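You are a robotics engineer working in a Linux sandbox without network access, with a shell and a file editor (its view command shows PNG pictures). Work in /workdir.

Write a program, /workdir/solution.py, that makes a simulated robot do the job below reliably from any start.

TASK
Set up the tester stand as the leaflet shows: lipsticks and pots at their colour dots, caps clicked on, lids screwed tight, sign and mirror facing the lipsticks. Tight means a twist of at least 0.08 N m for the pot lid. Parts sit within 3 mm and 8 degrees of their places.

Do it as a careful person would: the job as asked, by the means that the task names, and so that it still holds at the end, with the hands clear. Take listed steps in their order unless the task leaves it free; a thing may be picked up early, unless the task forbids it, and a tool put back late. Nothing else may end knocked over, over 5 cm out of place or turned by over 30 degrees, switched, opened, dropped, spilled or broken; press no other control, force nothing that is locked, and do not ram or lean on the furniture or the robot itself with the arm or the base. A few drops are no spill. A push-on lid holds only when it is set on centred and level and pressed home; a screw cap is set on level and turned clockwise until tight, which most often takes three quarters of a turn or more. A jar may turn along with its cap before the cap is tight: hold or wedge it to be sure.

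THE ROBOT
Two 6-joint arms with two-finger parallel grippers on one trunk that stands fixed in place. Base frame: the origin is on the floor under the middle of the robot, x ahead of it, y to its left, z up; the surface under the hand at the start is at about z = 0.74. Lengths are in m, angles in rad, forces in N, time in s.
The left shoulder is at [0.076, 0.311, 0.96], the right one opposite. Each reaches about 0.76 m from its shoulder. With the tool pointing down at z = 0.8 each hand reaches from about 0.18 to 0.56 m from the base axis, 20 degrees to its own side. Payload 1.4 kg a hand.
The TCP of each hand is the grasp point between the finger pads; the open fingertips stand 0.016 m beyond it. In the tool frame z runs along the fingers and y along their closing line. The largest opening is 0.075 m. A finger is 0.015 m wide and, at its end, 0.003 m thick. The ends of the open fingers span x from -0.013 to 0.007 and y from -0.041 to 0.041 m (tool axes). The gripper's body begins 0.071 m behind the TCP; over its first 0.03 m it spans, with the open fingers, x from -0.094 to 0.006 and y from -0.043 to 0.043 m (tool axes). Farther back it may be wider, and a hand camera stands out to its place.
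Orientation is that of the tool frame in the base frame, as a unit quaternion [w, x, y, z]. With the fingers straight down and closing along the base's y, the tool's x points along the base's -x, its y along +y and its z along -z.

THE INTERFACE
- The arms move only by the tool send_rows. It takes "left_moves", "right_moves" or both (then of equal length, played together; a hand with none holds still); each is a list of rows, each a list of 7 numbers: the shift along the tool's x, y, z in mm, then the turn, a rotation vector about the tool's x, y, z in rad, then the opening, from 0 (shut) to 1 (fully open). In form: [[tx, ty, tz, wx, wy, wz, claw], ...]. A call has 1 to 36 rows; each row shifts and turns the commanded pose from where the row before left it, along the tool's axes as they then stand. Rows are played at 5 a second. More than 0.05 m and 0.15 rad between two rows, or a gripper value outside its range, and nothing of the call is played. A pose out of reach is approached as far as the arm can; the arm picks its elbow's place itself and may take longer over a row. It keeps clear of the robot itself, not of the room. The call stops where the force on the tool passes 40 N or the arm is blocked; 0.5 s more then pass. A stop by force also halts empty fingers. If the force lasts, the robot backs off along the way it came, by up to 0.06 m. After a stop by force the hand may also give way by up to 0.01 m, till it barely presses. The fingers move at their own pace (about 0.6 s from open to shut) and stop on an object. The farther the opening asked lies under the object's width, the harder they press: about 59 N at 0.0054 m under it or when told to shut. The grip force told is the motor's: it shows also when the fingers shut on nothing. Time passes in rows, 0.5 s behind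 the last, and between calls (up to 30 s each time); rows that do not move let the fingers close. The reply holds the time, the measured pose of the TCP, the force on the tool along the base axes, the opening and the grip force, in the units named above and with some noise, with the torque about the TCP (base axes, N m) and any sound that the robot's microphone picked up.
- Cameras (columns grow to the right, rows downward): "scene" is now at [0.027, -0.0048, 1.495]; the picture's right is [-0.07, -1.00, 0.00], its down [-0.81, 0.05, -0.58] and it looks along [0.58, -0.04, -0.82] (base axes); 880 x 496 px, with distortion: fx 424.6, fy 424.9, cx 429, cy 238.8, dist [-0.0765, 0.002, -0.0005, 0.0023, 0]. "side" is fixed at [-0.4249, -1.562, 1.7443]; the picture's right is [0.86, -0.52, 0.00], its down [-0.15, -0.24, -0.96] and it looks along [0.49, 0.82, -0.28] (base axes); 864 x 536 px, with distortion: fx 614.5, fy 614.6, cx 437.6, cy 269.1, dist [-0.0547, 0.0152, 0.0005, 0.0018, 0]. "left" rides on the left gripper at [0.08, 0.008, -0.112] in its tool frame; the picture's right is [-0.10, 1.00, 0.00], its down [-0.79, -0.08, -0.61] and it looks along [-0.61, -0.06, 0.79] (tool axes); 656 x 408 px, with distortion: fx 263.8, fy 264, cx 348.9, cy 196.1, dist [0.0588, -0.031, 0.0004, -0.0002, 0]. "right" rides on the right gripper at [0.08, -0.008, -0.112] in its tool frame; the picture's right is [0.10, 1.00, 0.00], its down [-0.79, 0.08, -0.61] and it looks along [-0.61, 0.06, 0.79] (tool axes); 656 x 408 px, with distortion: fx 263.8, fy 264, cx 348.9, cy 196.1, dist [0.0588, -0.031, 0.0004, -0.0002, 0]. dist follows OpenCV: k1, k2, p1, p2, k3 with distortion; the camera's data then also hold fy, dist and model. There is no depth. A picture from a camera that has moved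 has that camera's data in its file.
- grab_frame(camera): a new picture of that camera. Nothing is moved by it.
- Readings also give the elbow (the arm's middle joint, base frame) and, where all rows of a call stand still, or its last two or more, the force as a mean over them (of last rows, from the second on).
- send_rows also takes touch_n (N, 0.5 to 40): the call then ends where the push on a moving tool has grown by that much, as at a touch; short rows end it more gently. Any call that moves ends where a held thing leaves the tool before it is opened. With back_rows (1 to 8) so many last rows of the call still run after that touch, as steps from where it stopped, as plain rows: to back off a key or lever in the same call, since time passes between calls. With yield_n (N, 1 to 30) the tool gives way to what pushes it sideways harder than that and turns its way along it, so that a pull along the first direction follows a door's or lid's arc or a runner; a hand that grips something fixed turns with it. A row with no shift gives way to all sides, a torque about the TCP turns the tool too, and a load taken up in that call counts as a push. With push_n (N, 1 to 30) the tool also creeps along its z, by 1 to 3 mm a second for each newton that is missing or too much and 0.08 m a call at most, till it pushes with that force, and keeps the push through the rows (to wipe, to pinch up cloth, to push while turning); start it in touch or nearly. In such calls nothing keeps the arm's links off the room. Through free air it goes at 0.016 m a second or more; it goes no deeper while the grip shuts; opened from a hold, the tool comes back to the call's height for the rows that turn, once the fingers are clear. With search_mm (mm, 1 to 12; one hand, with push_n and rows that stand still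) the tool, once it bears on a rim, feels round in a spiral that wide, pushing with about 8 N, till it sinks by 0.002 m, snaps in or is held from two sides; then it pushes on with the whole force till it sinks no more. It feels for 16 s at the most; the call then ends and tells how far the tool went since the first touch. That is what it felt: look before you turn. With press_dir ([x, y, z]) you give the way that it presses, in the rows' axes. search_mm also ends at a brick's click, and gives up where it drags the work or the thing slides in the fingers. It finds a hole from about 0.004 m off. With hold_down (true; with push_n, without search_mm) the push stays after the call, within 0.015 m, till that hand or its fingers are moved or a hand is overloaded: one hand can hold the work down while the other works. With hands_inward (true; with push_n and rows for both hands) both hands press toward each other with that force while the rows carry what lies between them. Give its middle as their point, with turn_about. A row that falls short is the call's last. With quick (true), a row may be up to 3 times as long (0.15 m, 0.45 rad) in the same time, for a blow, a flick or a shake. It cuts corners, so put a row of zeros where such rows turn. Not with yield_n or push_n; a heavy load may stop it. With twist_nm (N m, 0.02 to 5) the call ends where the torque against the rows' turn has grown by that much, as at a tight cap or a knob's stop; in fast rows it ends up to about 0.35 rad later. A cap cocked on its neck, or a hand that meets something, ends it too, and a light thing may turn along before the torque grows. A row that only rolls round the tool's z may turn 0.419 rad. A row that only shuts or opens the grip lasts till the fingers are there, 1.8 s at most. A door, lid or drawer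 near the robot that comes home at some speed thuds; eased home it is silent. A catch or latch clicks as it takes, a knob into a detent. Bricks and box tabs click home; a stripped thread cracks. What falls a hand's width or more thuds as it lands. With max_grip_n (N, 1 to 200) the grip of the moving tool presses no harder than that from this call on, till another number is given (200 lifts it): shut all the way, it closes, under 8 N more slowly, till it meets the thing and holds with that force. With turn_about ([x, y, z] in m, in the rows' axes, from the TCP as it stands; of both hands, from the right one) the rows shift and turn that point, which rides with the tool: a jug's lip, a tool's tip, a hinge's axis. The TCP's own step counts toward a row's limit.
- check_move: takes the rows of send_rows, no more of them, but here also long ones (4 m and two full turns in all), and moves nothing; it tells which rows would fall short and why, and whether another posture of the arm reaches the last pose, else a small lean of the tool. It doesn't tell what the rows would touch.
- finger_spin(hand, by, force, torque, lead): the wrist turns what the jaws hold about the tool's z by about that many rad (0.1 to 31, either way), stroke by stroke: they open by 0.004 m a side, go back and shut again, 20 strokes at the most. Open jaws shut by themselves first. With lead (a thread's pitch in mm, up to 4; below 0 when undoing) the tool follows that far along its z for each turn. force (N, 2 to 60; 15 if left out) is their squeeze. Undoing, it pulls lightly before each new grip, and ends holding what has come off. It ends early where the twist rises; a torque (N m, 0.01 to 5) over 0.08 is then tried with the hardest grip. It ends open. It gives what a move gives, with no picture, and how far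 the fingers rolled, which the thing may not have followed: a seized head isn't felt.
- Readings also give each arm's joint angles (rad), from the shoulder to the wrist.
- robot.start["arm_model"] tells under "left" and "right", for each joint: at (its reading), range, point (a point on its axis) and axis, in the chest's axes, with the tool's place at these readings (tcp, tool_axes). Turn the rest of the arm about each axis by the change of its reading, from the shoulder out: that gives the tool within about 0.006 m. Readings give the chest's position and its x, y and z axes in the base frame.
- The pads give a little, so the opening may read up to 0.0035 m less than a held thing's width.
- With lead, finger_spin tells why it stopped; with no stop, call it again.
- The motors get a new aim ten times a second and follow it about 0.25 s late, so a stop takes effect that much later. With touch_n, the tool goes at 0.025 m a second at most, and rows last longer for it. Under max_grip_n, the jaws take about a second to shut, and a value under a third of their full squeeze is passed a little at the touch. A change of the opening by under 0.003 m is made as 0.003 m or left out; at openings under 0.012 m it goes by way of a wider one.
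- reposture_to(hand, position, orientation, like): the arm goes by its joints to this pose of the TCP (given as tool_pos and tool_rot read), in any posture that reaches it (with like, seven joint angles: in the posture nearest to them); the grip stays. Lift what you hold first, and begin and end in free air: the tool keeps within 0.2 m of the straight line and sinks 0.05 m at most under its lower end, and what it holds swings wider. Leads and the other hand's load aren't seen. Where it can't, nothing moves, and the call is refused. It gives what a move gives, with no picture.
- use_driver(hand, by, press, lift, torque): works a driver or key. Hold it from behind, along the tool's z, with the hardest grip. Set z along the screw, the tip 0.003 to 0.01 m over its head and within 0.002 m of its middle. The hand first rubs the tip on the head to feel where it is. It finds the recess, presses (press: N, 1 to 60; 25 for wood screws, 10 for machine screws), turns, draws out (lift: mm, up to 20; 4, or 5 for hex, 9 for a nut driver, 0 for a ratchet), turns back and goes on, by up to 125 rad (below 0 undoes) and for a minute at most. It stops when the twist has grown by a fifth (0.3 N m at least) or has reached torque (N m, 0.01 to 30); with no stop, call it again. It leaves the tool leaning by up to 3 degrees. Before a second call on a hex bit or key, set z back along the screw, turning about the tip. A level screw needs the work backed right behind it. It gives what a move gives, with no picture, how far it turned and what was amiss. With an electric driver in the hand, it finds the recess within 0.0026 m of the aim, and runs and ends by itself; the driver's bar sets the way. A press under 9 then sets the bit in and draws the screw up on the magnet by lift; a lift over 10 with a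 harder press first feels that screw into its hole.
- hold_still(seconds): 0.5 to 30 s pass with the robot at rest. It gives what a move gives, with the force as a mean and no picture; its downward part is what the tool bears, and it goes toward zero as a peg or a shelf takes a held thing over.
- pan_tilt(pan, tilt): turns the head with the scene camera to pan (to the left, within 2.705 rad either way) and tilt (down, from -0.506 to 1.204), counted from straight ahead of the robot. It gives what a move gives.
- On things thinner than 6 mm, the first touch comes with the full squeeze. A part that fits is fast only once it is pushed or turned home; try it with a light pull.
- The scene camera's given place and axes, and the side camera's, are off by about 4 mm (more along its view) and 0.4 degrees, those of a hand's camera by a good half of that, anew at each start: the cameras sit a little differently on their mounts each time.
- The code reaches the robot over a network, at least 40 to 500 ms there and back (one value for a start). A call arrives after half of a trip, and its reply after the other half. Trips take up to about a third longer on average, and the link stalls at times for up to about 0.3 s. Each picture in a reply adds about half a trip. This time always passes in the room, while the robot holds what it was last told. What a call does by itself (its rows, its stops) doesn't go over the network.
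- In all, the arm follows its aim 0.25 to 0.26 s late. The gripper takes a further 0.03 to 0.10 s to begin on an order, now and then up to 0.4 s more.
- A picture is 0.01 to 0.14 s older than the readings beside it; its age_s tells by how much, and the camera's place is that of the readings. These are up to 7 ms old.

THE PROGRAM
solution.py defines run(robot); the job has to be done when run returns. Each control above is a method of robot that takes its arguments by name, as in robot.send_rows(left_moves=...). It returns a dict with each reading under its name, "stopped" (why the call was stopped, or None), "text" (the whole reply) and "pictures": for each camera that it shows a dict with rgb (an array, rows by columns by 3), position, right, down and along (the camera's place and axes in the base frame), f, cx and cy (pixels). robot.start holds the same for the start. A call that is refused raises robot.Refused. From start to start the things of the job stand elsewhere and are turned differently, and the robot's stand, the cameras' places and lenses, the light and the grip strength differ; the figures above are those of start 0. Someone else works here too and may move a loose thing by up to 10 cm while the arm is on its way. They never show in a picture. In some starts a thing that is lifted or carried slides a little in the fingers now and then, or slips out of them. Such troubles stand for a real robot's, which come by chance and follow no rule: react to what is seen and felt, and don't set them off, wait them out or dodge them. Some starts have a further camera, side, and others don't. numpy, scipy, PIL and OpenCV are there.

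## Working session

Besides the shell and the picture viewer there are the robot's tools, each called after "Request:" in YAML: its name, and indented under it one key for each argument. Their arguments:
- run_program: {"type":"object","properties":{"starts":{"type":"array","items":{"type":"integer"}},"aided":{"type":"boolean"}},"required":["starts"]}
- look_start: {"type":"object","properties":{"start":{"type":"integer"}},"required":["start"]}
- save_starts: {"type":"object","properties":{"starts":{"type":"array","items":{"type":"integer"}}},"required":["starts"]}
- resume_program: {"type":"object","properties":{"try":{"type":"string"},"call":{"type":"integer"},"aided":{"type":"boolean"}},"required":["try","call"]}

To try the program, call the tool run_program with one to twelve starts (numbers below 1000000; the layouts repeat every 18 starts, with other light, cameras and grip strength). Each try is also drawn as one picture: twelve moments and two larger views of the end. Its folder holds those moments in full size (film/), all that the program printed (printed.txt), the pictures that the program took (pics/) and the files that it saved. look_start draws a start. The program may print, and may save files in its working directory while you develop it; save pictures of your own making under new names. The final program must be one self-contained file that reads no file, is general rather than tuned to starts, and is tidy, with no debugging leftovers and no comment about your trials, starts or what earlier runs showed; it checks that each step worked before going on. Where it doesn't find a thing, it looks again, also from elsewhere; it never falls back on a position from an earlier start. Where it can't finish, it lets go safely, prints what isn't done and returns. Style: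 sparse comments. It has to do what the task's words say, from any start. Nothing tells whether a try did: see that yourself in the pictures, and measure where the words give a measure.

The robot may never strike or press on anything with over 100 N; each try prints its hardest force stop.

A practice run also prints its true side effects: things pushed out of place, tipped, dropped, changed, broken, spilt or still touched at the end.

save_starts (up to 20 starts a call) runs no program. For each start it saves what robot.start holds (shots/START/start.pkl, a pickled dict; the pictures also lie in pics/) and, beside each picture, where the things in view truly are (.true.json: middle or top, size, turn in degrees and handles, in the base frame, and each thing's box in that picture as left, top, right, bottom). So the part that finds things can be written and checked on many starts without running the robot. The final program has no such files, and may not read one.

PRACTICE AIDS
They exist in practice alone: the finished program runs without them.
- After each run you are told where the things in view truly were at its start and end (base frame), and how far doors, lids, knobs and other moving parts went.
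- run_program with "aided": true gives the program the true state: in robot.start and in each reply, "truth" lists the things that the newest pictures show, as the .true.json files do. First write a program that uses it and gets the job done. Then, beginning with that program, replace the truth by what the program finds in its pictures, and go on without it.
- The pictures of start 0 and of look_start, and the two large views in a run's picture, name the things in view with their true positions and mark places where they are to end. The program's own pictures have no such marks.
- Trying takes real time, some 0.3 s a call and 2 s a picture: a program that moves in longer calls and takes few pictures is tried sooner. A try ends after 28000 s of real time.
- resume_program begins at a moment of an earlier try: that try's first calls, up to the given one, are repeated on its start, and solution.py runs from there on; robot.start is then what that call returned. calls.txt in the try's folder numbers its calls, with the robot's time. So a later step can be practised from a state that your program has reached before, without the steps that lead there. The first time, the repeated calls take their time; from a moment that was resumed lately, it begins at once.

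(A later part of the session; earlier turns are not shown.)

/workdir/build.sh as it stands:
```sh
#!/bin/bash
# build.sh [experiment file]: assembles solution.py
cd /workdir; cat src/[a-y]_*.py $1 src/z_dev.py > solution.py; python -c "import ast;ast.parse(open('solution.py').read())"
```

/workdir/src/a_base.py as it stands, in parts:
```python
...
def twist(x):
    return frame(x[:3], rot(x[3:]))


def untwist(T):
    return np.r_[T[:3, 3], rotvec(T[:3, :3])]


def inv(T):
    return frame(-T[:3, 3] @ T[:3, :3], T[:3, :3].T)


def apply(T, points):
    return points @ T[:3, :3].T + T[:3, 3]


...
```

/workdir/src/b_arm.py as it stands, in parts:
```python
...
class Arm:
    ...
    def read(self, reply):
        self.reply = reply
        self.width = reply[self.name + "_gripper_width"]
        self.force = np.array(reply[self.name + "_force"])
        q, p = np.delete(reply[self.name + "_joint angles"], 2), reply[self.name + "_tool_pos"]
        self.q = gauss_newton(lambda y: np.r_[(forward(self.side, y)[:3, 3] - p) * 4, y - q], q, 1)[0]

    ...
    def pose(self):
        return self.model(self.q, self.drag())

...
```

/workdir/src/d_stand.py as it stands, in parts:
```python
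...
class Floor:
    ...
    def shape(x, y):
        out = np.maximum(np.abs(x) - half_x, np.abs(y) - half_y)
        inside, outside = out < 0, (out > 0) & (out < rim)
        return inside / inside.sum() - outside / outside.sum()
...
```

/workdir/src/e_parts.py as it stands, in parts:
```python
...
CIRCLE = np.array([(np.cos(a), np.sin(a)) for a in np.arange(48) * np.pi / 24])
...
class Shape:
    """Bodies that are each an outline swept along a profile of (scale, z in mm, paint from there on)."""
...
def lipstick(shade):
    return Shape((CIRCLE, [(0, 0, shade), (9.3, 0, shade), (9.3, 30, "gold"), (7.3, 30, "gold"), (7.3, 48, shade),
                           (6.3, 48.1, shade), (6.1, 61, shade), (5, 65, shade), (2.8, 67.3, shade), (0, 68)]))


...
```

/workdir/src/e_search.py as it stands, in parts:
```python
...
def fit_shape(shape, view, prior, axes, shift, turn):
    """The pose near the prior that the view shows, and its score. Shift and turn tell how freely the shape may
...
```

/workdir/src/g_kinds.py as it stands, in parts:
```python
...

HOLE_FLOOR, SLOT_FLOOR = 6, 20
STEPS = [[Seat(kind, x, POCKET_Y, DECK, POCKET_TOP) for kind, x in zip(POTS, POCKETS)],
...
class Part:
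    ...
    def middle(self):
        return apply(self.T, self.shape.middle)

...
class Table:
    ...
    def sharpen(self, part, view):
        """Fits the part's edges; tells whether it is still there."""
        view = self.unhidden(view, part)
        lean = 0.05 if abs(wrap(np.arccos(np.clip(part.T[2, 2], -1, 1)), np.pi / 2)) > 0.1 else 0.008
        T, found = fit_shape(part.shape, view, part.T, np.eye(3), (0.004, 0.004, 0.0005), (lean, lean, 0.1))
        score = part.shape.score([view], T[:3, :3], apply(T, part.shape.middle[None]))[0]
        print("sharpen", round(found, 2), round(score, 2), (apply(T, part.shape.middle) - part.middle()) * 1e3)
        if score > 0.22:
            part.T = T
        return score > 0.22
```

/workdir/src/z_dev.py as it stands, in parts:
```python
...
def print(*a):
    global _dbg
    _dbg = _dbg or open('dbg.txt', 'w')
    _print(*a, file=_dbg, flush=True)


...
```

```bash
cd /workdir; cat src/i_plan.py src/j_stand.py src/k_job.py
```

```text
# ---------------------------------------------------------------- choosing grasps

SPINS = np.radians(np.arange(0, 360, 10))


class Grasp:
    """The tool's pose on a part when it closes (G), and once the pads have turned the part square to them."""

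    def __init__(self, height, width, R, cost=0.0, skew=np.zeros(3), depth=6):
        lower = max(depth * -R[2, 2] + 6 * abs(R[2, 0]) - 6, 0)
        self.pad = (height + lower) * MM * EZ
        self.square = frame(self.pad - R[:, 2] * (16 - depth) * MM, R)
        self.G = frame(self.pad, rot(skew)) @ frame(-self.pad) @ self.square
        self.height, self.width, self.cost, self.skew = height * MM, width * MM, cost, norm(skew)
        self.opening = round(self.width + 0.014 + 0.02 * self.skew, 3)
        self.key = (height, width, *R[2].round(2))


def side_grasps(kind, holds, leans):
    for (height, width), lean in itertools.product(holds, np.radians(leans)):
        for spin in SPINS[::9] if 35 < width < 36 else SPINS:
            yield height, width, rot(spin * EZ) @ pointing(0, lean), 0.1 * kind.holds.index((height, width))


def cramped_grasps(kind, R):
    """Grasps on a lying part that are shallow or askew, and those from end to end."""
    leans = [*range(-140, -39, 10), *range(40, 141, 10)]
    ends = [(kind.shape.size[2] / MM / 2, kind.shape.size[2] / MM, rot(spin * EZ) @ rot(np.pi / 2 * EY) @ rot(roll * EZ), 0.3)
            for spin in SPINS for roll in (np.pi / 2, -np.pi / 2)] if kind is CAPS else []
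    for height, width, axes, cost in [*side_grasps(kind, kind.holds, leans), *ends]:
        if R[2] @ axes[:, 2] < -0.54 and abs(R[2] @ axes[:, 1]) < 0.4:
            for skew, depth in itertools.product((0, -0.2, 0.2) + (-0.45, 0.45) * bool(width < 40), (6, 3.5)):
                yield height, width, axes, cost + 1.5 * abs(skew) + 0.1 * (6 - depth), R[2] * skew, depth


def plate_grasps(kind):
    """A plate beyond the reach of an upright hand is pinched at a slant by its very edge."""
    for lean, spin, slant in itertools.product(np.radians(range(-20, 21, 5)), (0, np.pi), np.radians(range(-30, 31, 2))):
        yield 98 if abs(slant) > 0.08 else 86, 4, rot(spin * EZ) @ pointing(0, lean), 4 * abs(slant) + abs(lean), slant * EX


def way_out(T):
    return unit(EZ - T[:3, 2])


def awkwardness(arm, T):
    """What a pose costs for its lean, its roll and its nearness to the joints' ends; None if out of reach."""
    q = arm.joints(T) if T[2, 2] < -0.54 else None
    if q is None or arm.joints(shifted(T, 0.018 * EZ)) is None:
        return None
    margin = min((q - Q_LOW).min(), (Q_HIGH - q).min())
    return np.arccos(min(-T[2, 2], 1)) + 0.15 * abs(q[5]) + 0.1 * abs(q[4] - np.pi / 2) + 4 * max(0.08 - margin, 0)


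class Planner:
    """Finds a grasp that works where a part lies and where it is to go."""

    def __init__(self, table, arm, part):
        self.table, self.arm, self.part, self.kind = table, arm, part, part.kind
        self.obstacles = table.obstacles(part)

    def tightness(self, T, opening, obstacles):
        """What a pose and the way to it cost for want of room; None if the hand does not fit."""
        points = apply(T, hand_points(opening))
        over = points[:, 2] - level(self.table.mats, points)
        if over.min() < 1.5 * MM or over[hand_points(opening)[:, 2] < -0.02].min() < 6 * MM:
            return None
        gap = 0.009
        for back in (0, 0.012, 0.028, 0.05):
            gap = min(gap, clearance(points + way_out(T) * back, obstacles, 0.009))
            if gap < 2 * MM:
                return None
        if clearance(wrist_points(self.arm, self.arm.joints(T)), obstacles) < 0.012:
            return None
        return 14000 * (0.009 - gap) ** 2

    def landing(self, grasp, goals, obstacles):
        """The cost and the pose of the best of the goals for a part held in this way."""
        options = [(awkwardness(self.arm, goal @ grasp.square), goal) for goal in goals]
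        best = None
        for cost, goal in sorted((pair for pair in options if pair[0] is not None), key=lambda pair: pair[0])[:14]:
            if best and best[0] < cost + 0.05:
                break
            tight = self.tightness(goal @ grasp.square, round(grasp.width + 0.009, 3), obstacles)
            if tight is not None and (not best or cost + tight < best[0]):
                best = cost + tight, goal
        return best

    def transfer(self, T, ways, goals, obstacles):
        """The cheapest of cost, grasp and goal for the part at T; goals gives the poses to try for a grasp."""
        grasps = [Grasp(*way) for way in ways if T[2, :3] @ way[2][:, 2] < -0.54]
        options = [(awkwardness(self.arm, T @ grasp.G), grasp) for grasp in grasps]
        options = sorted(((cost + grasp.cost, grasp) for cost, grasp in options if cost is not None), key=lambda pair: pair[0])
        best, landings = None, {}
        for cost, grasp in options:
            key = grasp.key, self.kind in HOLDERS and grasp.square[1, 1] > 0
            if best and best[0] < cost + min(landing[0] for landing in landings.values() if landing) + 0.05:
                break
            if landings.get(key, True) is None:
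                continue
            tight = self.tightness(T @ grasp.G, grasp.opening, self.obstacles)
            if tight is None or tight > 0.3:
                narrow = self.tightness(T @ grasp.G, round(grasp.opening - 0.006, 3), self.obstacles)
                if narrow is not None and (tight is None or narrow + 0.2 < tight):
                    tight, grasp.opening = narrow + 0.2, round(grasp.opening - 0.006, 3)
            if tight is None:
                continue
            if key not in landings:
                landings[key] = self.landing(grasp, goals(grasp), obstacles)
            if landings[key] and (not best or cost + tight + landings[key][0] < best[0]):
                best = cost + tight + landings[key][0], grasp
        landing = best and self.landing(best[1], goals(best[1]), obstacles)
        return landing and (*best, landing[1])

    def to_seat(self, seat):
        kind = self.kind
        spins = [0] if kind in HOLDERS else SPINS[::2] if kind.shape.round else SPINS[::9]
        ways = plate_grasps(kind) if kind in HOLDERS else side_grasps(kind, kind.holds[:1], range(-kind.lean, kind.lean + 1, 5))
        beneath = [part for part in self.table.parts if part.seat and norm((part.seat.T - seat.T)[:2, 3]) < 0.01]

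        def goals(grasp):
            return [self.table.stand @ seat.T @ upright(0, 0, seat.depth - seat.reach(grasp), spin) for spin in spins]

        return self.transfer(self.part.T, ways, goals, self.table.obstacles(self.part, *beneath))

    def free_spots(self):
        spots = [np.array([x, -self.arm.side * y, TABLE]) for x in (0.35, 0.31, 0.39, 0.27) for y in (0.25, 0.3, 0.2, 0.35)]
        obstacles = self.obstacles + [solid(mat, MAT.size) for mat in self.table.mats]
        return sorted(spots, key=lambda p: -round(clearance(p[None] + 0.005 * EZ, obstacles, 0.09), 2))[:2]

    def to_upright(self, T):
        goals = [upright(*p, spin) for p in self.free_spots() for spin in SPINS[::2]]
        leans = range(-20, 46, 5) if T[2, 2] > 0.9 else range(-50, 56, 5)
        return self.transfer(T, side_grasps(self.kind, self.kind.holds, leans), lambda grasp: goals, self.obstacles)

    def to_lying(self):
        """Lays the part down so that it can be stood up with the next grasp."""
        shape, spot = self.kind.shape, self.free_spots()[0]
        radial = heading(spot - (0.06, -0.3 * self.arm.side, 0))
        leans = [*range(-130, -49, 10), *range(50, 131, 10)]
        plain = list(side_grasps(self.kind, self.kind.holds, leans))
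        for ways in plain, list(cramped_grasps(self.kind, self.part.T[:3, :3])):
            for bearing in radial + np.radians((180, 0, 120, -120, 60, -60)):
                R = attitude(bearing, np.pi / 2)
                T = posed(shape, spot + shape.height(R) * EZ, R)
                found = self.transfer(self.part.T, ways, lambda grasp: [T @ upright(0, 0, 0, -heading(grasp.square[:3, 2]))],
                                      self.obstacles)
                if found and self.to_upright(T):
                    return found
        return None

    def plan(self, seat):
        """The next move of the part toward its seat: cost, grasp, goal, and whether that is the seat."""
        found = self.to_seat(seat)
        if found:
            return *found, True
        if self.kind not in HOLDERS:
            found = self.to_upright(self.part.T)
            if self.part.T[2, 2] < 0.9 and (not found or found[0] > 2.6):
                found = self.to_lying() or found
        return found and (found[0] + 1, *found[1:], False)
# ---------------------------------------------------------------- bringing the stand near

STAND_RIM = box_edge(-140, 140, -75, 75, 16, 1, 24, 12)[:, :3]


def work_place(table):
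    """Where both arms reach every seat from above: near the robot, with the lipsticks in front."""
    obstacles = [solid(mat, MAT.size + 0.02 * EZ) for mat in table.mats] + [part.solid() for part in table.parts]
    places = [upright(x, y, TABLE, -np.pi / 2) for x in (0.335, 0.32) for y in (-0.05, -0.03, -0.07, -0.01, 0.01)]
    return max(places, key=lambda T: clearance(apply(T, STAND_RIM), obstacles, 0.022))


def stand_grips():
    """Cost, tool pose in the stand's frame, opening and width of the grips across the pockets' walls."""
    for tilt in np.radians((0, 10, 20, 30)):
        ways = [(0, -2, 0, azimuth, 0.046, 0.0264) for azimuth in (np.pi / 2, -np.pi / 2)]
        ways += [(0.3, x, 2, azimuth, 0.058, 0.0462) for azimuth in (0, np.pi) for x in POCKETS[1:]]
        for cost, x, y, azimuth, opening, width in ways:
            R = pointing(azimuth, tilt)
            yield cost + tilt, frame(np.array([x, POCKET_Y + y, DECK + 4]) * MM - R[:, 2] * 0.015, R), opening, width


def stand_paths(start, goal):
    """Cost and poses of ways to the goal, or to a part of the turn toward it."""
    yaw, shift = heading(start[:3, 0]), (goal - start)[:2, 3]
    turn = wrap(heading(goal[:3, 0]) - yaw)
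    for turn in {turn, turn - np.sign(turn) * 2 * np.pi if abs(turn) > 2.6 else turn}:
        for share, late, aside, back in itertools.product((1, 0.75, 0.5), (0.2, 0.5, 0.75), (0, 0.6), (0, 0.04)):
            yield 2 * (1 - share) * abs(turn) + back, [
                upright(*start[:2, 3] + shift * np.clip([t / (0.4 + late / 2), (t - aside) / (1 - aside)], 0, 1)
                        - (back * np.sin(np.pi * t ** 2), 0), TABLE, yaw + share * turn * np.clip((t - late) / (1 - late), 0, 1))
                for t in np.linspace(0, 1, 11)]


def plan_shift(table, arm, goal):
    obstacles = table.fixed + [part.solid() for part in table.parts]
    mats = [solid(shifted(mat, 0.012 * EZ), MAT.size) for mat in table.mats]
    paths = [(cost + sum(20 * (0.02 - clearance(apply(T, STAND_RIM), obstacles, 0.02))
                         + 5 * (0.005 - clearance(apply(T, STAND_RIM), mats, 0.005)) for T in path[1:]), path)
             for cost, path in stand_paths(table.stand, goal)]
    best = None
    for cost, path in sorted(paths, key=lambda pair: pair[0]):
        for awkward, grip, opening, width in stand_grips():
            if best and best[0] <= cost + awkward:
                continue
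            if all(arm.joints(shifted(T @ grip, z * EZ)) is not None for T in path for z in (0, 0.03)):
                gap = min(clearance(apply(T @ grip, hand_points(opening)), obstacles, 0.02) for T in path[::2])
                if gap > 0.006 and (not best or cost + awkward + 50 * (0.02 - gap) < best[0]):
                    best = cost + awkward + 50 * (0.02 - gap), arm, path, grip, opening, width
    return best


# ---------------------------------------------------------------- the job

class Job(Cell):
    def prepare(self):
        for arm in self.arms.values():
            arm.anchor()
            arm.opening = OPEN
            self.park(arm)
        view = self.locate_stand()
        for name, arm in self.arms.items():
            self.sight_fingers(arm)
            self.sight_stand(arm, SIGHTS)
            self.survey(arm, [kind for kind in KINDS if kind.hand == name], [view])

    def shift_stand(self, goal):
        plans = [plan for arm in self.arms.values() if (plan := plan_shift(self.table, arm, goal))]
        if not plans:
            raise Setback("the stand is out of reach")
        cost, arm, path, grip, opening, width = min(plans, key=lambda plan: plan[0])
        print("stand grip", arm.name, cost, grip[:3, 3], np.degrees(np.arccos(-grip[2, 2])), width)
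        arm.opening = opening
        self.travel(arm, shifted(path[0] @ grip, 0.03 * EZ))
        for height in (0.018, 0):
            arm.line(shifted(self.see_stand(arm.look()) @ grip, height * EZ))
        self.see_stand(arm.look())
        try:
            if abs(arm.grip(0) - width) > 0.005:
                raise Setback("the grip missed the stand")
            arm.line(shifted(arm.pose(), 0.016 * EZ))
            arm.move([shifted(T @ grip, 0.018 * EZ) for T in path[1:]], 0.02)
        finally:
            self.descend(arm, arm.pose()[2, 3] - grip[2, 3] - TABLE)
            self.release(arm, opening)

    def bring_stand(self):
        goal = work_place(self.table)
        for _ in range(5):
            off = untwist(inv(goal) @ self.table.stand)
            print("stand off", off)
            if norm(off[:2]) < 0.02 and abs(off[5]) < 0.12:
                break
            try:
                self.shift_stand(goal)
            except Setback as setback:
                print(setback)
            self.locate_stand()
        for arm in self.arms.values():
            self.sight_stand(arm, SIGHTS[:3])

    def descend(self, arm, depth, step=SLOW):
        if depth > 0:
            arm.line(shifted(arm.pose(), -depth * EZ), step)

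    def release(self, arm, opening):
        """Takes the strain off the arm, opens the fingers and draws them back."""
        arm.send([arm.q + np.clip(arm.command - arm.q, *arm.lag / 2)])
        arm.held = None
        arm.grip(opening)
        T = arm.pose()
        for back in (0.04, 0.028, 0.015):
            if arm.joints(shifted(T, way_out(T) * back)) is not None:
                return arm.line(shifted(T, way_out(T) * back))

    def see_hold(self, arm, view):
        """Finds how the part sits in the fingers."""
        part = arm.held
        T, found = fit_shape(part.shape, view, view.tool @ arm.hold, view.tool[:3, :3], (0.002, 0.0003, 0.001), (0.004, 0.03, 0.004))
        score = part.shape.score([view], T[:3, :3], apply(T, part.shape.middle[None]))[0]
        print("hold", round(found, 2), round(score, 2), (untwist(inv(view.tool) @ T @ inv(arm.hold)) * 1e3).round(1), "foot", ((inv(view.tool) @ T)[:3, 3] - arm.hold[:3, 3]) * 1e3)
        arm.hold, part.T = inv(view.tool) @ T, T

    def take(self, arm, part, seat, plan):
        """Grasps and lifts the part; returns the plan as it stands after a close look."""
        arm.opening = OPEN
        T, before = part.T @ plan[1].G, part.T
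        height = TABLE + (0.125 if part.kind in HOLDERS else 0.088)
        self.travel(arm, arm.model(self.raised(arm, shifted(T, way_out(T) * 0.02), height), 0))
        if not self.table.spot(part, arm.look()):
            raise Setback("the %s is not where it was" % part.kind.name)
        moved = untwist(inv(before) @ part.T)
        if norm(moved[:3]) > 0.003 or norm(moved[3:]) > 0.08 or arm.joints(part.T @ plan[1].G) is None:
            plan = Planner(self.table, arm, part).plan(seat)
            if not plan:
                raise Setback("the %s is out of reach" % part.kind.name)
        grasp = plan[1]
        print("take", part.kind.name, round(plan[0], 2), plan[3], "lean", np.degrees(np.arctan2(-grasp.square[2, 0], -grasp.square[2, 2])).round(), "skew", grasp.skew, grasp.opening, grasp.height)
        arm.opening = grasp.opening
        T = part.T @ grasp.G
        self.travel(arm, shifted(T, way_out(T) * 0.045))
        for back in (0.02, 0):
            if arm.line(shifted(part.T @ grasp.G, way_out(T) * back)):
                raise Setback("the hand was stopped near the " + part.kind.name)
            if not self.table.sharpen(part, arm.look()):
                raise Setback("the %s is not where it was" % part.kind.name)
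        miss = untwist(inv(arm.pose()) @ part.T @ grasp.G)
        print("miss", (miss * 1e3).round(1))
        if norm(miss[:3]) > 2 * MM:
            arm.line(part.T @ grasp.G)
            miss = untwist(inv(arm.pose()) @ part.T @ grasp.G)
            print("miss", (miss * 1e3).round(1))
        width = arm.grip(0, part.kind.squeeze)
        print("width", width, arm.reply[arm.name + "_gripper_force"])
        if not -0.0045 < width - grasp.width < 0.002:
            self.release(arm, grasp.opening)
            raise Setback("the grip missed the " + part.kind.name)
        arm.held, arm.hold = part, twist(miss * (1, 0, 1, 0, 1, 0)) @ inv(grasp.square)
        arm.line(shifted(arm.pose(), 0.018 * EZ))
        self.see_hold(arm, arm.look())
        return plan

    def set_down(self, arm, goal, grasp):
        part = arm.held
        self.travel(arm, shifted(goal, 0.018 * EZ) @ inv(arm.hold))
        self.see_hold(arm, arm.look())
        arm.line(shifted(goal, -1.5 * MM * EZ) @ inv(arm.hold))
        print("down", (untwist(inv(goal) @ arm.pose() @ arm.hold) * 1e3).round(1))
        self.release(arm, round(grasp.width + 0.012, 3))
        part.T = goal

    def over_seat(self, arm, rim):
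        """Looks; returns the pose of the held part at the seat's rim, and how far its foot is from there."""
        view = arm.look()
        self.see_hold(arm, view)
        goal = self.see_stand(view) @ rim
        off = untwist(inv(goal) @ arm.held.T)
        print("off", (off * 1e3).round(1))
        return goal, off[:3]

    def insert(self, arm, seat, goal, grasp):
        rim = seat.T @ upright(0, 0, seat.depth, heading((inv(self.table.stand) @ goal)[:3, 0]))
        self.travel(arm, shifted(self.table.stand @ rim, 0.02 * EZ) @ inv(arm.hold))
        goal, off = self.over_seat(arm, rim)
        probe = min(seat.reach(grasp), 0.008)
        for attempt in range(4):
            arm.line(shifted(goal, 4 * MM * EZ) @ inv(arm.hold))
            goal, off = self.over_seat(arm, rim)
            arm.line(shifted(goal, -probe * EZ) @ inv(arm.hold), CREEP)
            goal, off = self.over_seat(arm, rim)
            print("force", arm.force)
            if off[2] < -probe / 2:
                break
        else:
            raise Setback("the %s does not go in" % seat.kind.name)
        self.descend(arm, off[2] + seat.reach(grasp))

    def place(self, part, seat, plan):
        arm = self.arms[part.kind.hand]
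        cost, grasp, goal, final = self.take(arm, part, seat, plan)
        if not final:
            return self.set_down(arm, goal, grasp)
        self.insert(arm, seat, goal, grasp)
        self.release(arm, round(grasp.width + 0.009, 3))
        part.T, part.seat = self.table.stand @ seat.T @ frame(R=(inv(self.table.stand) @ goal)[:3, :3]), seat
        view = arm.look()
        stand = self.see_stand(view)
        T, found = fit_shape(part.shape, view, stand @ inv(self.table.stand) @ part.T, np.eye(3), (0.0005, 0.0005, 0.01), (0.02, 0.02, 0.02))
        print("seated", round(found, 2), (untwist(inv(stand @ seat.T) @ T) * 1e3).round(1))

    def fill(self, seats):
        for seat in seats:
            arm = self.arms[seat.kind.hand]
            for _ in range(4):
                if any(part.seat is seat for part in self.table.parts):
                    break
                plans = [(plan, part) for part in self.table.loose(seat.kind) if (plan := Planner(self.table, arm, part).plan(seat))]
                if not plans:
                    print("no plan", seat.kind.name)
                    break
                plan, part = min(plans, key=lambda pair: pair[0][0])
                print("=====", seat.kind.name, "call", len(self.robot.log) - 1, self.robot.clock)
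                self.place(part, seat, plan)


def run(robot):
    job = Job(robot)
    job.prepare()
    job.bring_stand()
```

```bash
cd /workdir; cat src/z_dev.py; echo ------; cat exp/e5.py; echo ------; cat exp/e7.py; echo -----; cat lib.py pv.py ov.py jl.py; ls runs; df -h . | tail -1
```

```text
_print, _dbg, _rec = print, None, [None]


def print(*a):
    global _dbg
    _dbg = _dbg or open('dbg.txt', 'w')
    _print(*a, file=_dbg, flush=True)


class Recorder:
    """Development only: keeps every call and reply."""
    def __init__(s, robot):
        s.robot, s.Refused, s.log = robot, robot.Refused, []
        s.start, s.clock = robot.start, robot.start['clock']
        s.truth = robot.start.get('truth')
        s.log.append(('start', {}, s.pack(robot.start)))
    def pack(s, r):
        r = dict(r)
        r['pictures'] = {c: {**p, 'rgb': cv2.imencode('.png', p['rgb'])[1]} for c, p in (r.get('pictures') or {}).items() if c != 'side'}
        return r
    def __getattr__(s, name):
        def call(**k):
            r = getattr(s.robot, name)(**k)
            s.log.append((name, k, s.pack(r)))
            if r.get('truth') and k.get('camera') == 'scene': s.truth = r['truth']
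            s.clock = r.get('clock', getattr(s, 'clock', 0))
            if r.get('stopped'): print('STOPPED', len(s.log) - 1, r['stopped'])
            if 'out of reach' in r['text']: print('SHORT', len(s.log) - 1, [l for l in r['text'].split('\n') if 'out of reach' in l][0][55:])
            for line in r['text'].split('\n'):
                if 'sound' in line or 'hear' in line: print('SOUND', len(s.log) - 1, line)
            return r
        return call


_run = run


def run(robot):
    import pickle, traceback, time
    np.set_printoptions(precision=4, suppress=True, linewidth=170)
    rec = _rec[0] = Recorder(robot)
    try:
        _run(rec)
    except Exception:
        print(traceback.format_exc()); _print(traceback.format_exc()[-600:])
    finally:
        print('cpu', round(time.process_time()), 'calls', len(rec.log))
        pickle.dump(rec.log, open('log.pkl', 'wb'))


def save_state(job, name):
    import pickle
    t, seats = job.table, [s for step in STEPS for s in step]
    pickle.dump(dict(
        arms={h: dict(x=a.x, lag=a.lag, command=a.command, opening=a.opening, q=a.q, width=a.width, sightings=job.sightings[a],
                      held=a.held and t.parts.index(a.held), hold=getattr(a, 'hold', None)) for h, a in job.arms.items()},
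        active=job.active and job.active.name, head=job.head, stands=job.stands,
        table={k: v for k, v in t.__dict__.items() if k != 'parts'},
        parts=[(p.kind.name, p.T, p.seat and seats.index(p.seat)) for p in t.parts]), open(name + '.state', 'wb'))
    print('STATE', name, 'call', len(job.robot.log) - 1, job.robot.clock)


def load_state(job, pattern='*/*'):
    import pickle, glob
    found = [(sum(norm(v['q'] - job.arms[h].q) for h, v in d['arms'].items()), f, d) for f in sorted(glob.glob('/workdir/runs/' + pattern + '.state'))[::-1] for d in [pickle.load(open(f, 'rb'))]]
    gap, f, d = min(found, key=lambda x: x[0])
    print('LOADED', f, gap)
    seats = [s for step in STEPS for s in step]
    t = job.table = Table.__new__(Table)
    t.__dict__.update(d['table']); t.parts = []
    for name, T, seat in d['parts']:
        t.parts.append(Part([k for k in KINDS + [HOOPS] if k.name == name][0], T)); t.parts[-1].seat = None if seat is None else seats[seat]
    for h, v in d['arms'].items():
        a = job.arms[h]; a.tune(v['x']); job.sightings[a] = v['sightings']
        a.lag, a.command, a.opening, a.q, a.width, a.hold = v['lag'], v['command'], v['opening'], v['q'], v['width'], v['hold']
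        a.held = None if v['held'] is None else t.parts[v['held']]
    job.active, job.head, job.stands = job.arms.get(d['active']), d['head'], d['stands']


_fit_shape, _fits = fit_shape, []


def fit_shape(shape, view, T, *a, **k):
    import pickle, inspect
    out = _fit_shape(shape, view, T, *a, **k)
    name = [x.name for x in KINDS + [HOOPS] if x.shape is shape][0]
    with open('fits.pkl', 'ab') as f:
        pickle.dump(dict(who=inspect.stack(0)[1].function, name=name, T0=T, T=out[0], call=_rec[0] and len(_rec[0].log) - 1,
                         view={k: v for k, v in view.__dict__.items() if k not in ('rgb', 'free')}, free=cv2.imencode('.png', view.free)[1]), f)
    return out
------
def run(robot):
    job = Job(robot)
    load_state(job)
    job.fill(STEPS[0])
    save_state(job,'pots')
    job.fill(STEPS[3])
    save_state(job,'sticks')
    job.park(job.active)
------
def insert(self, arm, seat, goal, grasp):
    rim = seat.T @ upright(0, 0, seat.depth, heading((inv(self.table.stand) @ goal)[:3, 0]))
    self.travel(arm, shifted(self.table.stand @ rim, 0.014 * EZ) @ inv(arm.hold))
    goal, off = self.over_seat(arm, rim)
    a=np.random.uniform(0,6.28)
    arm.line(shifted(goal, -4*MM * EZ+1.5*MM*np.array([np.cos(a),np.sin(a),0])) @ inv(arm.hold), 0.004)
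    goal, off = self.over_seat(arm, rim)
    if off[2]>-.0025:
        r=self.robot.send_rows(left_moves=[[0,0,0,0,0,0,0]]*3,push_n=4,search_mm=4,press_dir=(-arm.pose()[2,:3]).tolist())
        print([l for l in r['text'].split('\n') if not l.startswith(('left_','right_','chest','head'))],r['left_force'])
        arm.read(r);arm.anchor()
        goal, off = self.over_seat(arm, rim)
    self.descend(arm, off[2] + seat.reach(grasp))
    self.over_seat(arm, rim)
Job.insert=insert
def run(robot):
    job = Job(robot)
    load_state(job)
    for k in LIPSTICKS: k.squeeze=40
    job.fill(STEPS[3])
    save_state(job,'sticks')
    job.park(job.active)
-----
import glob,pickle,time,sys,os,json
for _f in sorted(glob.glob('/workdir/src/[a-y]_*.py')): exec(compile(open(_f).read(),_f,'exec'))
np.set_printoptions(precision=4,suppress=True,linewidth=170)
def show(im,name='v/a.png'): cv2.imwrite('/workdir/'+name,im[...,::-1])
def start(s): return pickle.load(open(f'/workdir/shots/{s}/start.pkl','rb'))
class FakeStart:
    def __init__(s,st): s.start=st
def dots(im,uv,z,col=(0,255,0),r=1):
    for u in uv.reshape(-1,2): cv2.circle(im,tuple(int(a) for a in ((u+.5)*z-.5).round()),r,col,-1)
def zoom(im,z): return cv2.resize(im,None,fx=z,fy=z,interpolation=cv2.INTER_CUBIC)
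def tile(ims,cols):
    H=max(i.shape[0] for i in ims);W=max(i.shape[1] for i in ims)
    ims=[cv2.copyMakeBorder(i,0,H-i.shape[0],0,W-i.shape[1],0) for i in ims]
    while len(ims)%cols: ims.append(ims[0]*0)
    return np.vstack([np.hstack(ims[i:i+cols]) for i in range(0,len(ims),cols)])
def loadlog(run):
    return pickle.load(open(glob.glob(f'/workdir/runs/{run}*/log.pkl')[0],'rb'))
def unpack(r):
    r=dict(r);r['pictures']={c:{**p,'rgb':cv2.imdecode(p['rgb'],-1)} for c,p in r['pictures'].items()};return r
def commands(log,state=None):
    """yields index, hand, list of commanded joints per row, reading after"""
    cmd={};arms={h:Arm(FakeStart(log[0][2]),h) for h in ('left','right')}
    if state: cmd={h:forward(arms[h].side,v['command']) for h,v in pickle.load(open(state,'rb'))['arms'].items()}
    for i,(name,k,r) in enumerate(log):
        if name=='reposture_to':
            cmd[k['hand']]=frame(k['position'],Rotation.from_quat(np.roll(k['orientation'],-1)).as_matrix());arms[k['hand']].read(r)
        if name=='send_rows':
            h='left' if 'left_moves' in k else 'right';a=arms[h];qs=[backward(a.side,cmd[h])];q0=a.q
            for row in k[h+'_moves']:
                cmd[h]=cmd[h]@twist(np.array(row[:6])*[1e-3,1e-3,1e-3,1,1,1]);qs.append(backward(a.side,cmd[h]))
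            a.read(r);yield i,h,np.array(qs),q0,a.q,r
def loadviews(s=None):
    out=[]
    for d in pickle.load(open('/workdir/views.pkl','rb')):
        if s is not None and d['s']!=s: continue
        w=View.__new__(View);w.__dict__.update(d);w.rgb=cv2.imdecode(d['png'],-1);w.free=cv2.imdecode(d['free'],-1);del w.png;out.append(w)
    return out
def things(s): return json.load(open(f'/workdir/shots/{s}/pics/000_scene.true.json'))['things']
def truepose(t,h=None):
    h=h or t['size'][2];R=rot(np.radians(t['yaw'])*EZ)@rot(np.radians(t['tilt'])*EY)
    return frame(np.array(t['centre'])-R[:,2]*h/2,R)
def sceneview(s):
    """scene view with its pose corrected on the true boxes"""
    v=View(start(s)['pictures']['scene']);P=[];U=[]
    for t in things(s):
        if 'box' in t and t['tilt']==0 and t['name'] in('tester lipstick','cream pot','swab cup','tester mirror','tester sign','tester stand'):
            C=np.array(list(itertools.product((-.5,.5),repeat=3)))*t['size']@rot(np.radians(t['yaw'])*EZ).T+t['centre'];P.append(C);b=t['box'];U.append([(b[0]+b[2])/2,(b[1]+b[3])/2])
    P=np.array(P);T0=v.T.copy()
    def res(x):
        v.T=T0@twist(x);u=v.project(P);return np.r_[((u.min(1)+u.max(1))/2-U).ravel(),x/([.012]*3+[.014]*3)]
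    x,_=gauss_newton(res,np.zeros(6),3);res(x);return v
def loadsurvey(s):
    d=pickle.load(open(glob.glob(f'/workdir/runs/0[01][09]_start{s}/survey.pkl')[0],'rb'));out=[]
    for x in d['views']:
        w=View.__new__(View);w.__dict__.update(x);w.rgb=cv2.imdecode(x['png'],-1);w.free=cv2.imdecode(x['free'],-1);del w.png;out.append(w)
    d['views']=out
    try: X=pickle.load(open('/workdir/recal.pkl','rb'))
    except OSError: return d
    for h,vs in (('left',out[1:7]),('right',out[7:])):
        a=Arm(FakeStart(_st0()),h);a.tune(X[s,h])
        for v in vs: v.tool=a.model(v.q,v.drag);v.T=v.tool@a.mount
    return d
@functools.cache
def _st0(): return {k:v for k,v in start(0).items() if k!='pictures'}
class Replay:
    """serves a recorded log again; calls must come in the same order"""
    class Refused(Exception): pass
    def __init__(s,log): s.log=log;s.i=0;s.start=unpack(log[0][2]);s.truth=None
    def __getattr__(s,name):
        def call(**k):
            s.i+=1
            if s.i>=len(s.log) or s.log[s.i][0]!=name: raise EOFError((s.i,name))
            r=unpack(s.log[s.i][2]);s.truth=r.get('truth',s.truth);return r
        return call
def handviews(log):
    """hand views of a log with joints and drag"""
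    arms={h:Arm(FakeStart(log[0][2]),h) for h in ('left','right')};st={}
    for i,h,qs,q0,q1,r in commands(log): st[i]=(h,qs[-1],r)
    for i,(name,k,r) in enumerate(log):
        if i in st: a=arms[st[i][0]];a.read(r);a.command=st[i][1]
        if name=='grab_frame' and k['camera'] in arms:
            a=arms[k['camera']];a.robot=type('R',(),{'grab_frame':lambda s,camera,r=r:unpack(r)})();yield i,a
def loadfits(run):
    d=glob.glob(f'/workdir/runs/{run}*')[0];log=pickle.load(open(d+'/log.pkl','rb'));out=[]
    with open(d+'/fits.pkl','rb') as f:
        while True:
            try: x=pickle.load(f)
            except EOFError: break
            i=x['call']
            while not(log[i][0]=='grab_frame'): i-=1
            x['pic']=list(log[i][2]['pictures'].values())[0]['rgb'];x['shape']=[k for k in KINDS+[HOOPS] if k.name==x['name']][0].shape;out.append(x)
    return out
def fitview(x):
    v=View.__new__(View);v.__dict__.update(x['view']);v.rgb=balanced(cv2.imdecode(x['pic'],-1));v.free=cv2.imdecode(x['free'],-1);return v
def overlay(v,shape,Ts,z=3,half=60,label='',at=None):
    c=v.project(apply(Ts[-1],shape.middle)) if at is None else at;x0,y0=(np.clip(c,half,np.array(v.rgb.shape[1::-1])-half)-half).astype(int)
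    im=zoom(v.rgb[y0:y0+2*half,x0:x0+2*half],z)
    for T,col in zip(Ts[::-1],((0,255,0),(255,0,255))):
        e=shape.outline(apply(inv(T),v.T[:3,3]))[0];P=apply(T,e[:,:3]);P=P[v.sees(P)] if len(P) else P
        dots(im,v.project(P)-(x0,y0),z,col,1)
    cv2.putText(im,label,(3,14),0,.5,(0,255,255),1);return im

def stateof(run):
    l=open(glob.glob(f'/workdir/runs/{run}*/dbg.txt')[0]).readline().split()
    return l[1] if l[0]=='LOADED' else None
from lib import *
log=loadlog(sys.argv[1]);ims=[]
for a in sys.argv[2:]:
    lo,hi=(map(int,a.split('-')) if '-' in a else (int(a),int(a)))
    for i in range(lo,min(hi+1,len(log))):
        if log[i][0]=='grab_frame':
            im=cv2.imdecode(list(log[i][2]['pictures'].values())[0]['rgb'],-1);cv2.putText(im,str(i),(5,20),0,.7,(0,255,255),2);ims.append(im)
show(tile(ims,2 if len(ims)<5 else 3))
from lib import *
F=loadfits(sys.argv[1]);a,b=int(sys.argv[2]),int(sys.argv[3]);half=int(sys.argv[4]) if len(sys.argv)>4 else 64
show(tile([overlay(fitview(x),x['shape'],[x['T']],160/half,half,f"{x['call']} {x['who']}") for x in F if a<=x['call']<=b][:20],5))
from lib import *
log=loadlog(sys.argv[1]);a,b=int(sys.argv[2]),int(sys.argv[3])
for i in range(a,min(b+1,len(log))):
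    n,k,r=log[i]
    h='left' if 'left_moves' in k or k.get('hand')=='left' else 'right'
    if n=='grab_frame': print(i,'pic');continue
    print(i,n[:6],r['clock'],len(k.get(h+'_moves',[])),r[h+'_tool_pos'],np.delete(r[h+'_joint angles'],2),r[h+'_force'],r[h+'_gripper_width'],r['stopped'] or '',[l for l in r['text'].split('\n') if not l.startswith(('left','right','chest','head','clock'))] or '')
002_start2
003_start5
004_start10
004_start13
004_start6
004_start9
005_start13
005_start6
006_start0
007_start0
007_start6
007_start8
008_start0
009_start0
009_start1
009_start2
009_start3
009_start4
009_start5
009_start6
009_start7
009_start8
010_start10
010_start11
010_start12
010_start13
010_start14
010_start15
010_start16
010_start17
010_start9
011_start0
011_start1
011_start6
012_start0
013_start0
014_start0
015_start0
016_start0
999_replay
/dev/vda        252G  3.3G   78G   4% /
```

View /workdir/start0/pics/000_scene.png

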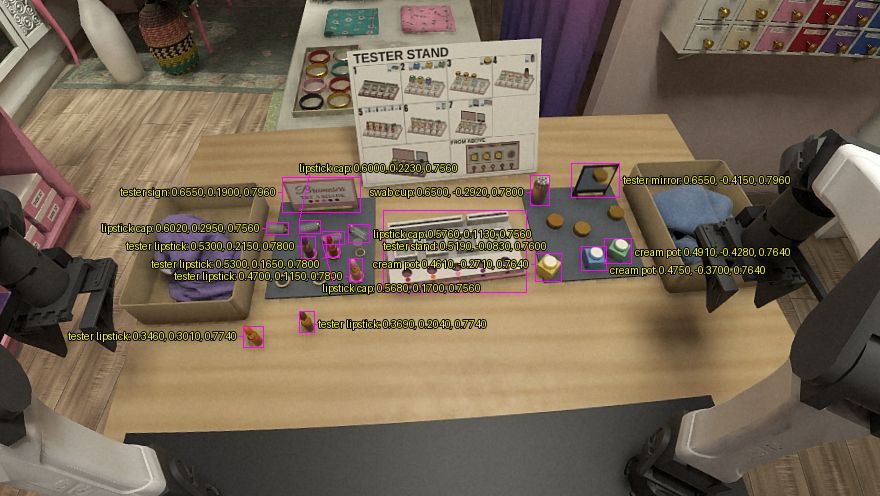

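```bash
cd /workdir; ls runs/011_start0 runs/013_start0; tail -40 runs/013_start0/dbg.txt; cat runs/012_start0/printed.txt | tail -30
```

```text
runs/011_start0:
calls.txt
dbg.txt
film
film.png
log.pkl
pics
printed.txt
ready.state
solution.py

runs/013_start0:
calls.txt
dbg.txt
film
film.png
log.pkl
pics
printed.txt
solution.py
[  0.   7.  20. -27.   0.   0.] lag [  7.    7.7  22.  -15.4  12.1  12.6] xyz [-0.6  0.3 -0.7]
 lag [ 10.2   0.6  22.1 -19.   12.   14.8] xyz [-0.4 -1.9 -2.7]
 lag [  8.2   2.2  22.  -18.2  11.4  15.9] xyz [-0.4 -0.1 -0.5]
 lag [  9.    3.9  15.3 -12.   13.2  12.3] xyz [-0.5 -0.1 -1.2]
 lag [  8.9  -4.4  34.3 -24.1  12.   11.3] xyz [1.2 1.1 0.7]
 lag [  9.5   4.4  26.  -19.5  13.7  12.7] xyz [0.2 0.2 1.8]
 lag [  7.6   1.4  31.2 -25.1  10.1  13.9] xyz [-0.1  0.   0.8]
left step 0.003 0.012 0.02
[  0.  13.  27. -41.   0.   0.] lag [  1.5  31.5   3.2 -15.4  12.8  15.7] xyz [-2.1  0.3 -1.6]
 lag [  1.9  27.5   6.  -13.5  15.   16.9] xyz [-0.4 -0.7 -1.6]
 lag [  1.2  26.6   7.6 -15.1  13.5   7.6] xyz [-0.5 -0.6 -0.6]
 lag [  0.7  31.2  -2.  -10.3  10.7  14.1] xyz [-0.6  1.3 -0.7]
 lag [  1.9  20.5  10.3 -15.8  12.   15. ] xyz [ 0.8 -0.5 -1.5]
 lag [  2.2  18.7  11.3 -13.6  11.1  15.3] xyz [ 1.  -0.6 -1.1]
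 lag [  1.9  15.    6.3 -13.5  11.5   8.1] xyz [-1.2  1.  -2.8]
left step 0.006 0.016 0.02
[  0.  18.  36. -54.   0.   0.] lag [ -0.5  24.3   0.4 -12.3  13.5  13.6] xyz [-1.6  0.3  1. ]
 lag [  0.8  26.    0.3 -13.2  14.3  14.2] xyz [-0.4  0.4  1. ]
 lag [ -3.   27.3   5.3 -20.9  12.5   5.9] xyz [-1.5 -0.6  2.2]
 lag [  3.   28.3   3.4 -17.   12.8  11.4] xyz [1.7 0.9 0.7]
 lag [  1.   20.1  14.4 -21.9  14.6  14. ] xyz [ 0.8 -1.4 -0.3]
 lag [  0.6  25.7   8.5 -17.4  12.7  14.8] xyz [ 0.4 -0.3  0.6]
 lag [  2.   28.6   2.  -17.5  17.   12.1] xyz [-1.1  1.1 -0.1]
left step 0.003 0.012 0.04
[  0.  14.  27. -41.   0.   0.] lag [  0.8  17.9  15.4 -17.8  15.5  10.3] xyz [ 1.1 -2.1 -1.2]
 lag [  3.2  20.2  15.7 -20.5  17.4  13.6] xyz [ 0.8 -0.2  0.5]
 lag [ -0.5  21.2  11.3 -21.7  15.3  12.4] xyz [-1.5  0.5 -0.3]
 lag [ -0.   24.   12.7 -19.8  10.7  13.7] xyz [ 0.9 -0.1  1.2]
 lag [ -1.5  20.8  17.5 -23.   12.8   8.7] xyz [-0.3 -1.   0.3]
 lag [ -0.3  21.4  13.7 -21.5  14.7  12.1] xyz [-0.4  0.4 -0.4]
 lag [ -0.2  22.   14.2 -19.8  13.8   9.7] xyz [ 0.3 -0.3  0.1]
left step 0.0015 0.008 0.02
[  0.   9.  17. -27.   0.   0.] lag [ -2.4  24.2   8.5 -17.1  10.6  12.1] xyz [-0.6  0.5 -0.4]
 lag [ -1.2  21.3  14.7 -21.3  12.    6.3] xyz [ 0.1 -0.3  0.2]
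 lag [ -0.2  20.1   6.2 -11.8  15.9  11.7] xyz [-0.3  0.3 -2.5]
 lag [  0.8  14.1   6.3 -16.6  16.4  11.2] xyz [-1.   1.7 -2.9]
 lag [  0.2  14.7  11.2 -20.4  10.4  10.7] xyz [0.6 0.6 0.2]
 lag [ -1.4  12.4   8.8 -15.9  12.1  12.6] xyz [-0.4 -0.3 -1.4]
 lag [  2.6  13.7  10.3 -16.7  14.3  17.6] xyz [1.2 0.4 0.3]
cpu 2 calls 60
ast):
  File "solution.py", line 1778, in run
    _run(rec)
    ~~~~^^^^^
  File "solution.py", line 1733, in run
    job.fill(STEPS[3])
    ~~~~~~~~^^^^^^^^^^
  File "solution.py", line 1721, in fill
    self.place(part, seat, plan)
    ~~~~~~~~~~^^^^^^^^^^^^^^^^^^
  File "solution.py", line 1698, in place
    cost, grasp, goal, final = self.take(arm, part, seat, plan)
                               ~~~~~~~~~^^^^^^^^^^^^^^^^^^^^^^^
  File "solution.py", line 1644, in take
    raise Setback("the %s is not where it was" % part.kind.name)
<run_path>.Setback: the red lipstick is not where it was
```

```bash
cd /workdir; python - <<'E'
import re
def sub(f,a,b):
    s=open(f).read(); assert a in s,(f,a); open(f,'w').write(s.replace(a,b))
sub('src/e_parts.py','''    return Shape((CIRCLE, [(0, 0, shade), (9.3, 0, shade), (9.3, 30, "gold"), (7.3, 30, "gold"), (7.3, 48, shade),
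                           (6.3, 48.1, shade), (6.1, 61, shade), (5, 65, shade), (2.8, 67.3, shade), (0, 68)]))''',
'''    return Shape((CIRCLE, [(0, 0, shade), (9.3, 0, shade), (9.3, 30, "gold"), (7.2, 30, "gold"), (7.2, 48.5, "gold"),
                           (5.7, 48.5, shade), (5.7, 60, shade), (4.85, 64.5, shade), (2, 68, shade), (0, 68)]))''')
sub('src/g_kinds.py','HOLE_FLOOR, SLOT_FLOOR = 6, 20','HOLE_FLOOR, SLOT_FLOOR = 10, 20')
sub('src/g_kinds.py','''        T, found = fit_shape(part.shape, view, part.T, np.eye(3), (0.004, 0.004, 0.0005), (lean, lean, 0.1))
        score = part.shape.score([view], T[:3, :3], apply(T, part.shape.middle[None]))[0]
        print("sharpen", round(found, 2), round(score, 2),''','''        T, score = fit_shape(part.shape, view, part.T, np.eye(3), (0.004, 0.004, 0.001), (lean, lean, 0.1))
        print("sharpen", round(score, 2),''')
sub('src/k_job.py','''        T, found = fit_shape(part.shape, view, view.tool @ arm.hold, view.tool[:3, :3], (0.002, 0.0003, 0.001), (0.004, 0.03, 0.004))
        score = part.shape.score([view], T[:3, :3], apply(T, part.shape.middle[None]))[0]
        print("hold", round(found, 2), round(score, 2),''','''        T, score = fit_shape(part.shape, view, view.tool @ arm.grasped, view.tool[:3, :3], (0.004, 0.0003, 0.0015), (0.004, 0.05, 0.004))
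        print("hold", round(score, 2),''')
sub('src/k_job.py','''        arm.held, arm.hold = part, twist(miss * (1, 0, 1, 0, 1, 0)) @ inv(grasp.square)
''','''        miss = untwist(inv(arm.pose()) @ part.T @ grasp.G)
        arm.held, arm.hold = part, twist(miss * (1, 0, 1, 0, 1, 0)) @ inv(grasp.square)
        arm.grasped = arm.hold
''')
E
./build.sh exp/e7.py; cat runs/011_start0/dbg.txt | tail -32
```

```text
left 0.85 [-0.4  0.2  0.4  3.8  0.6  3.3] [1. 2. 2. 2. 2. 2. 2. 1.]
left 0.94 [ 0.  -0.5 -0.5 -3.4  0.9 -1.2] [1. 2. 2. 2. 2. 2. 2. 2. 1.]
right 0.95 [-1.8 -0.3  0.8  1.1  5.9  2.6] [1. 2. 3. 3. 2. 3. 2.]
right 0.92 [-1.3  0.3 -0.1 -3.8  5.2  0.7] [1. 2. 3. 3. 2. 3. 2. 3.]
right 0.91 [-0.1  0.6 -0.2  1.3 -2.6  0.4] [1. 2. 3. 3. 3. 2. 2. 3. 1.]
STATE ready call 93 191.2
===== green pot call 93 191.2
Traceback (most recent call last):
  File "solution.py", line 1780, in run
    _run(rec)
    ~~~~^^^^^
  File "solution.py", line 1733, in run
    job.fill(STEPS[0])
    ~~~~~~~~^^^^^^^^^^
  File "solution.py", line 1721, in fill
    self.place(part, seat, plan)
    ~~~~~~~~~~^^^^^^^^^^^^^^^^^^
  File "solution.py", line 1698, in place
    cost, grasp, goal, final = self.take(arm, part, seat, plan)
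                               ~~~~~~~~~^^^^^^^^^^^^^^^^^^^^^^^
  File "solution.py", line 1628, in take
    if not self.table.spot(part, arm.look()):
           ~~~~~~~~~~~~~~~^^^^^^^^^^^^^^^^^^
  File "solution.py", line 1163, in spot
    score, centre, angles, _ = climb(part.shape, views, self.mats, centre, angles, step, leaning)
                               ~~~~~^^^^^^^^^^^^^^^^^^^^^^^^^^^^^^^^^^^^^^^^^^^^^^^^^^^^^^^^^^^^^
  File "solution.py", line 913, in climb
    for k in [0] * bool(not shape.round or abs(np.sin(angles[1])) > 0.01) + [1] * leaning:
                                                                            ~~~~^~~~~~~~~
TypeError: can't multiply sequence by non-int of type 'numpy.bool'

cpu 24 calls 96
```

Request:
resume_program:
  try: "011_start0"
  call: 93

```text
start 0: the program ran to its end; ended at 414 s after 119 calls; force stops 0; side effects: none; picture: runs/017_start0/film.png
truly, at the start (base frame, m): tester stand middle [0.519, -0.083, 0.76], turned -86.0 degrees; tester lipstick middle [0.53, 0.165, 0.78], turned -90.0 degrees; tester lipstick middle [0.346, 0.301, 0.774], turned 80.0 degrees; tester lipstick middle [0.47, 0.115, 0.78], turned -90.0 degrees; tester lipstick middle [0.53, 0.215, 0.78], turned -90.0 degrees; tester lipstick middle [0.369, 0.204, 0.774], turned 170.0 degrees; cream pot middle [0.491, -0.428, 0.764], turned 50.0 degrees; cream pot middle [0.461, -0.271, 0.764], turned 135.0 degrees; cream pot middle [0.475, -0.37, 0.764], turned -90.0 degrees; swab cup middle [0.65, -0.292, 0.78], turned -179.0 degrees; tester sign middle [0.655, 0.19, 0.796], turned -90.0 degrees; tester mirror middle [0.655, -0.415, 0.796], turned -90.0 degrees; lipstick cap middle [0.602, 0.295, 0.756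], turned 79.0 degrees; lipstick cap middle [0.6, 0.223, 0.756], turned 100.0 degrees; lipstick cap middle [0.568, 0.17, 0.756], turned -78.0 degrees; lipstick cap middle [0.576, 0.113, 0.756], turned -125.0 degrees
truly, at the end (base frame, m): tester stand middle [0.339, -0.055, 0.76], turned -89.0 degrees; tester lipstick middle [0.29, 0.045, 0.784], turned -77.0 degrees; tester lipstick middle [0.291, -0.005, 0.784], turned 111.0 degrees; tester lipstick middle [0.292, -0.055, 0.784], turned -118.0 degrees; tester lipstick middle [0.304, -0.133, 0.776], turned -148.0 degrees; tester lipstick middle [0.298, -0.17, 0.8], turned 41.0 degrees; cream pot middle [0.491, -0.428, 0.764], turned 50.0 degrees; cream pot middle [0.461, -0.271, 0.764], turned 135.0 degrees; cream pot middle [0.475, -0.37, 0.764], turned -90.0 degrees; swab cup middle [0.65, -0.292, 0.78], turned -179.0 degrees; tester sign middle [0.655, 0.19, 0.796], turned -90.0 degrees; tester mirror middle [0.655, -0.415, 0.796], turned -90.0 degrees; lipstick cap middle [0.606, 0.294, 0.755], turned -10.0 degrees; lipstick cap middle [0.603, 0.224, 0.756], turned 13.0 degrees; lipstick cap middle [0.571, 0.17, 0.756], turned 10.0 degrees; lipstick cap middle [0.578, 0.111, 0.756], turned -38.0 degrees
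```

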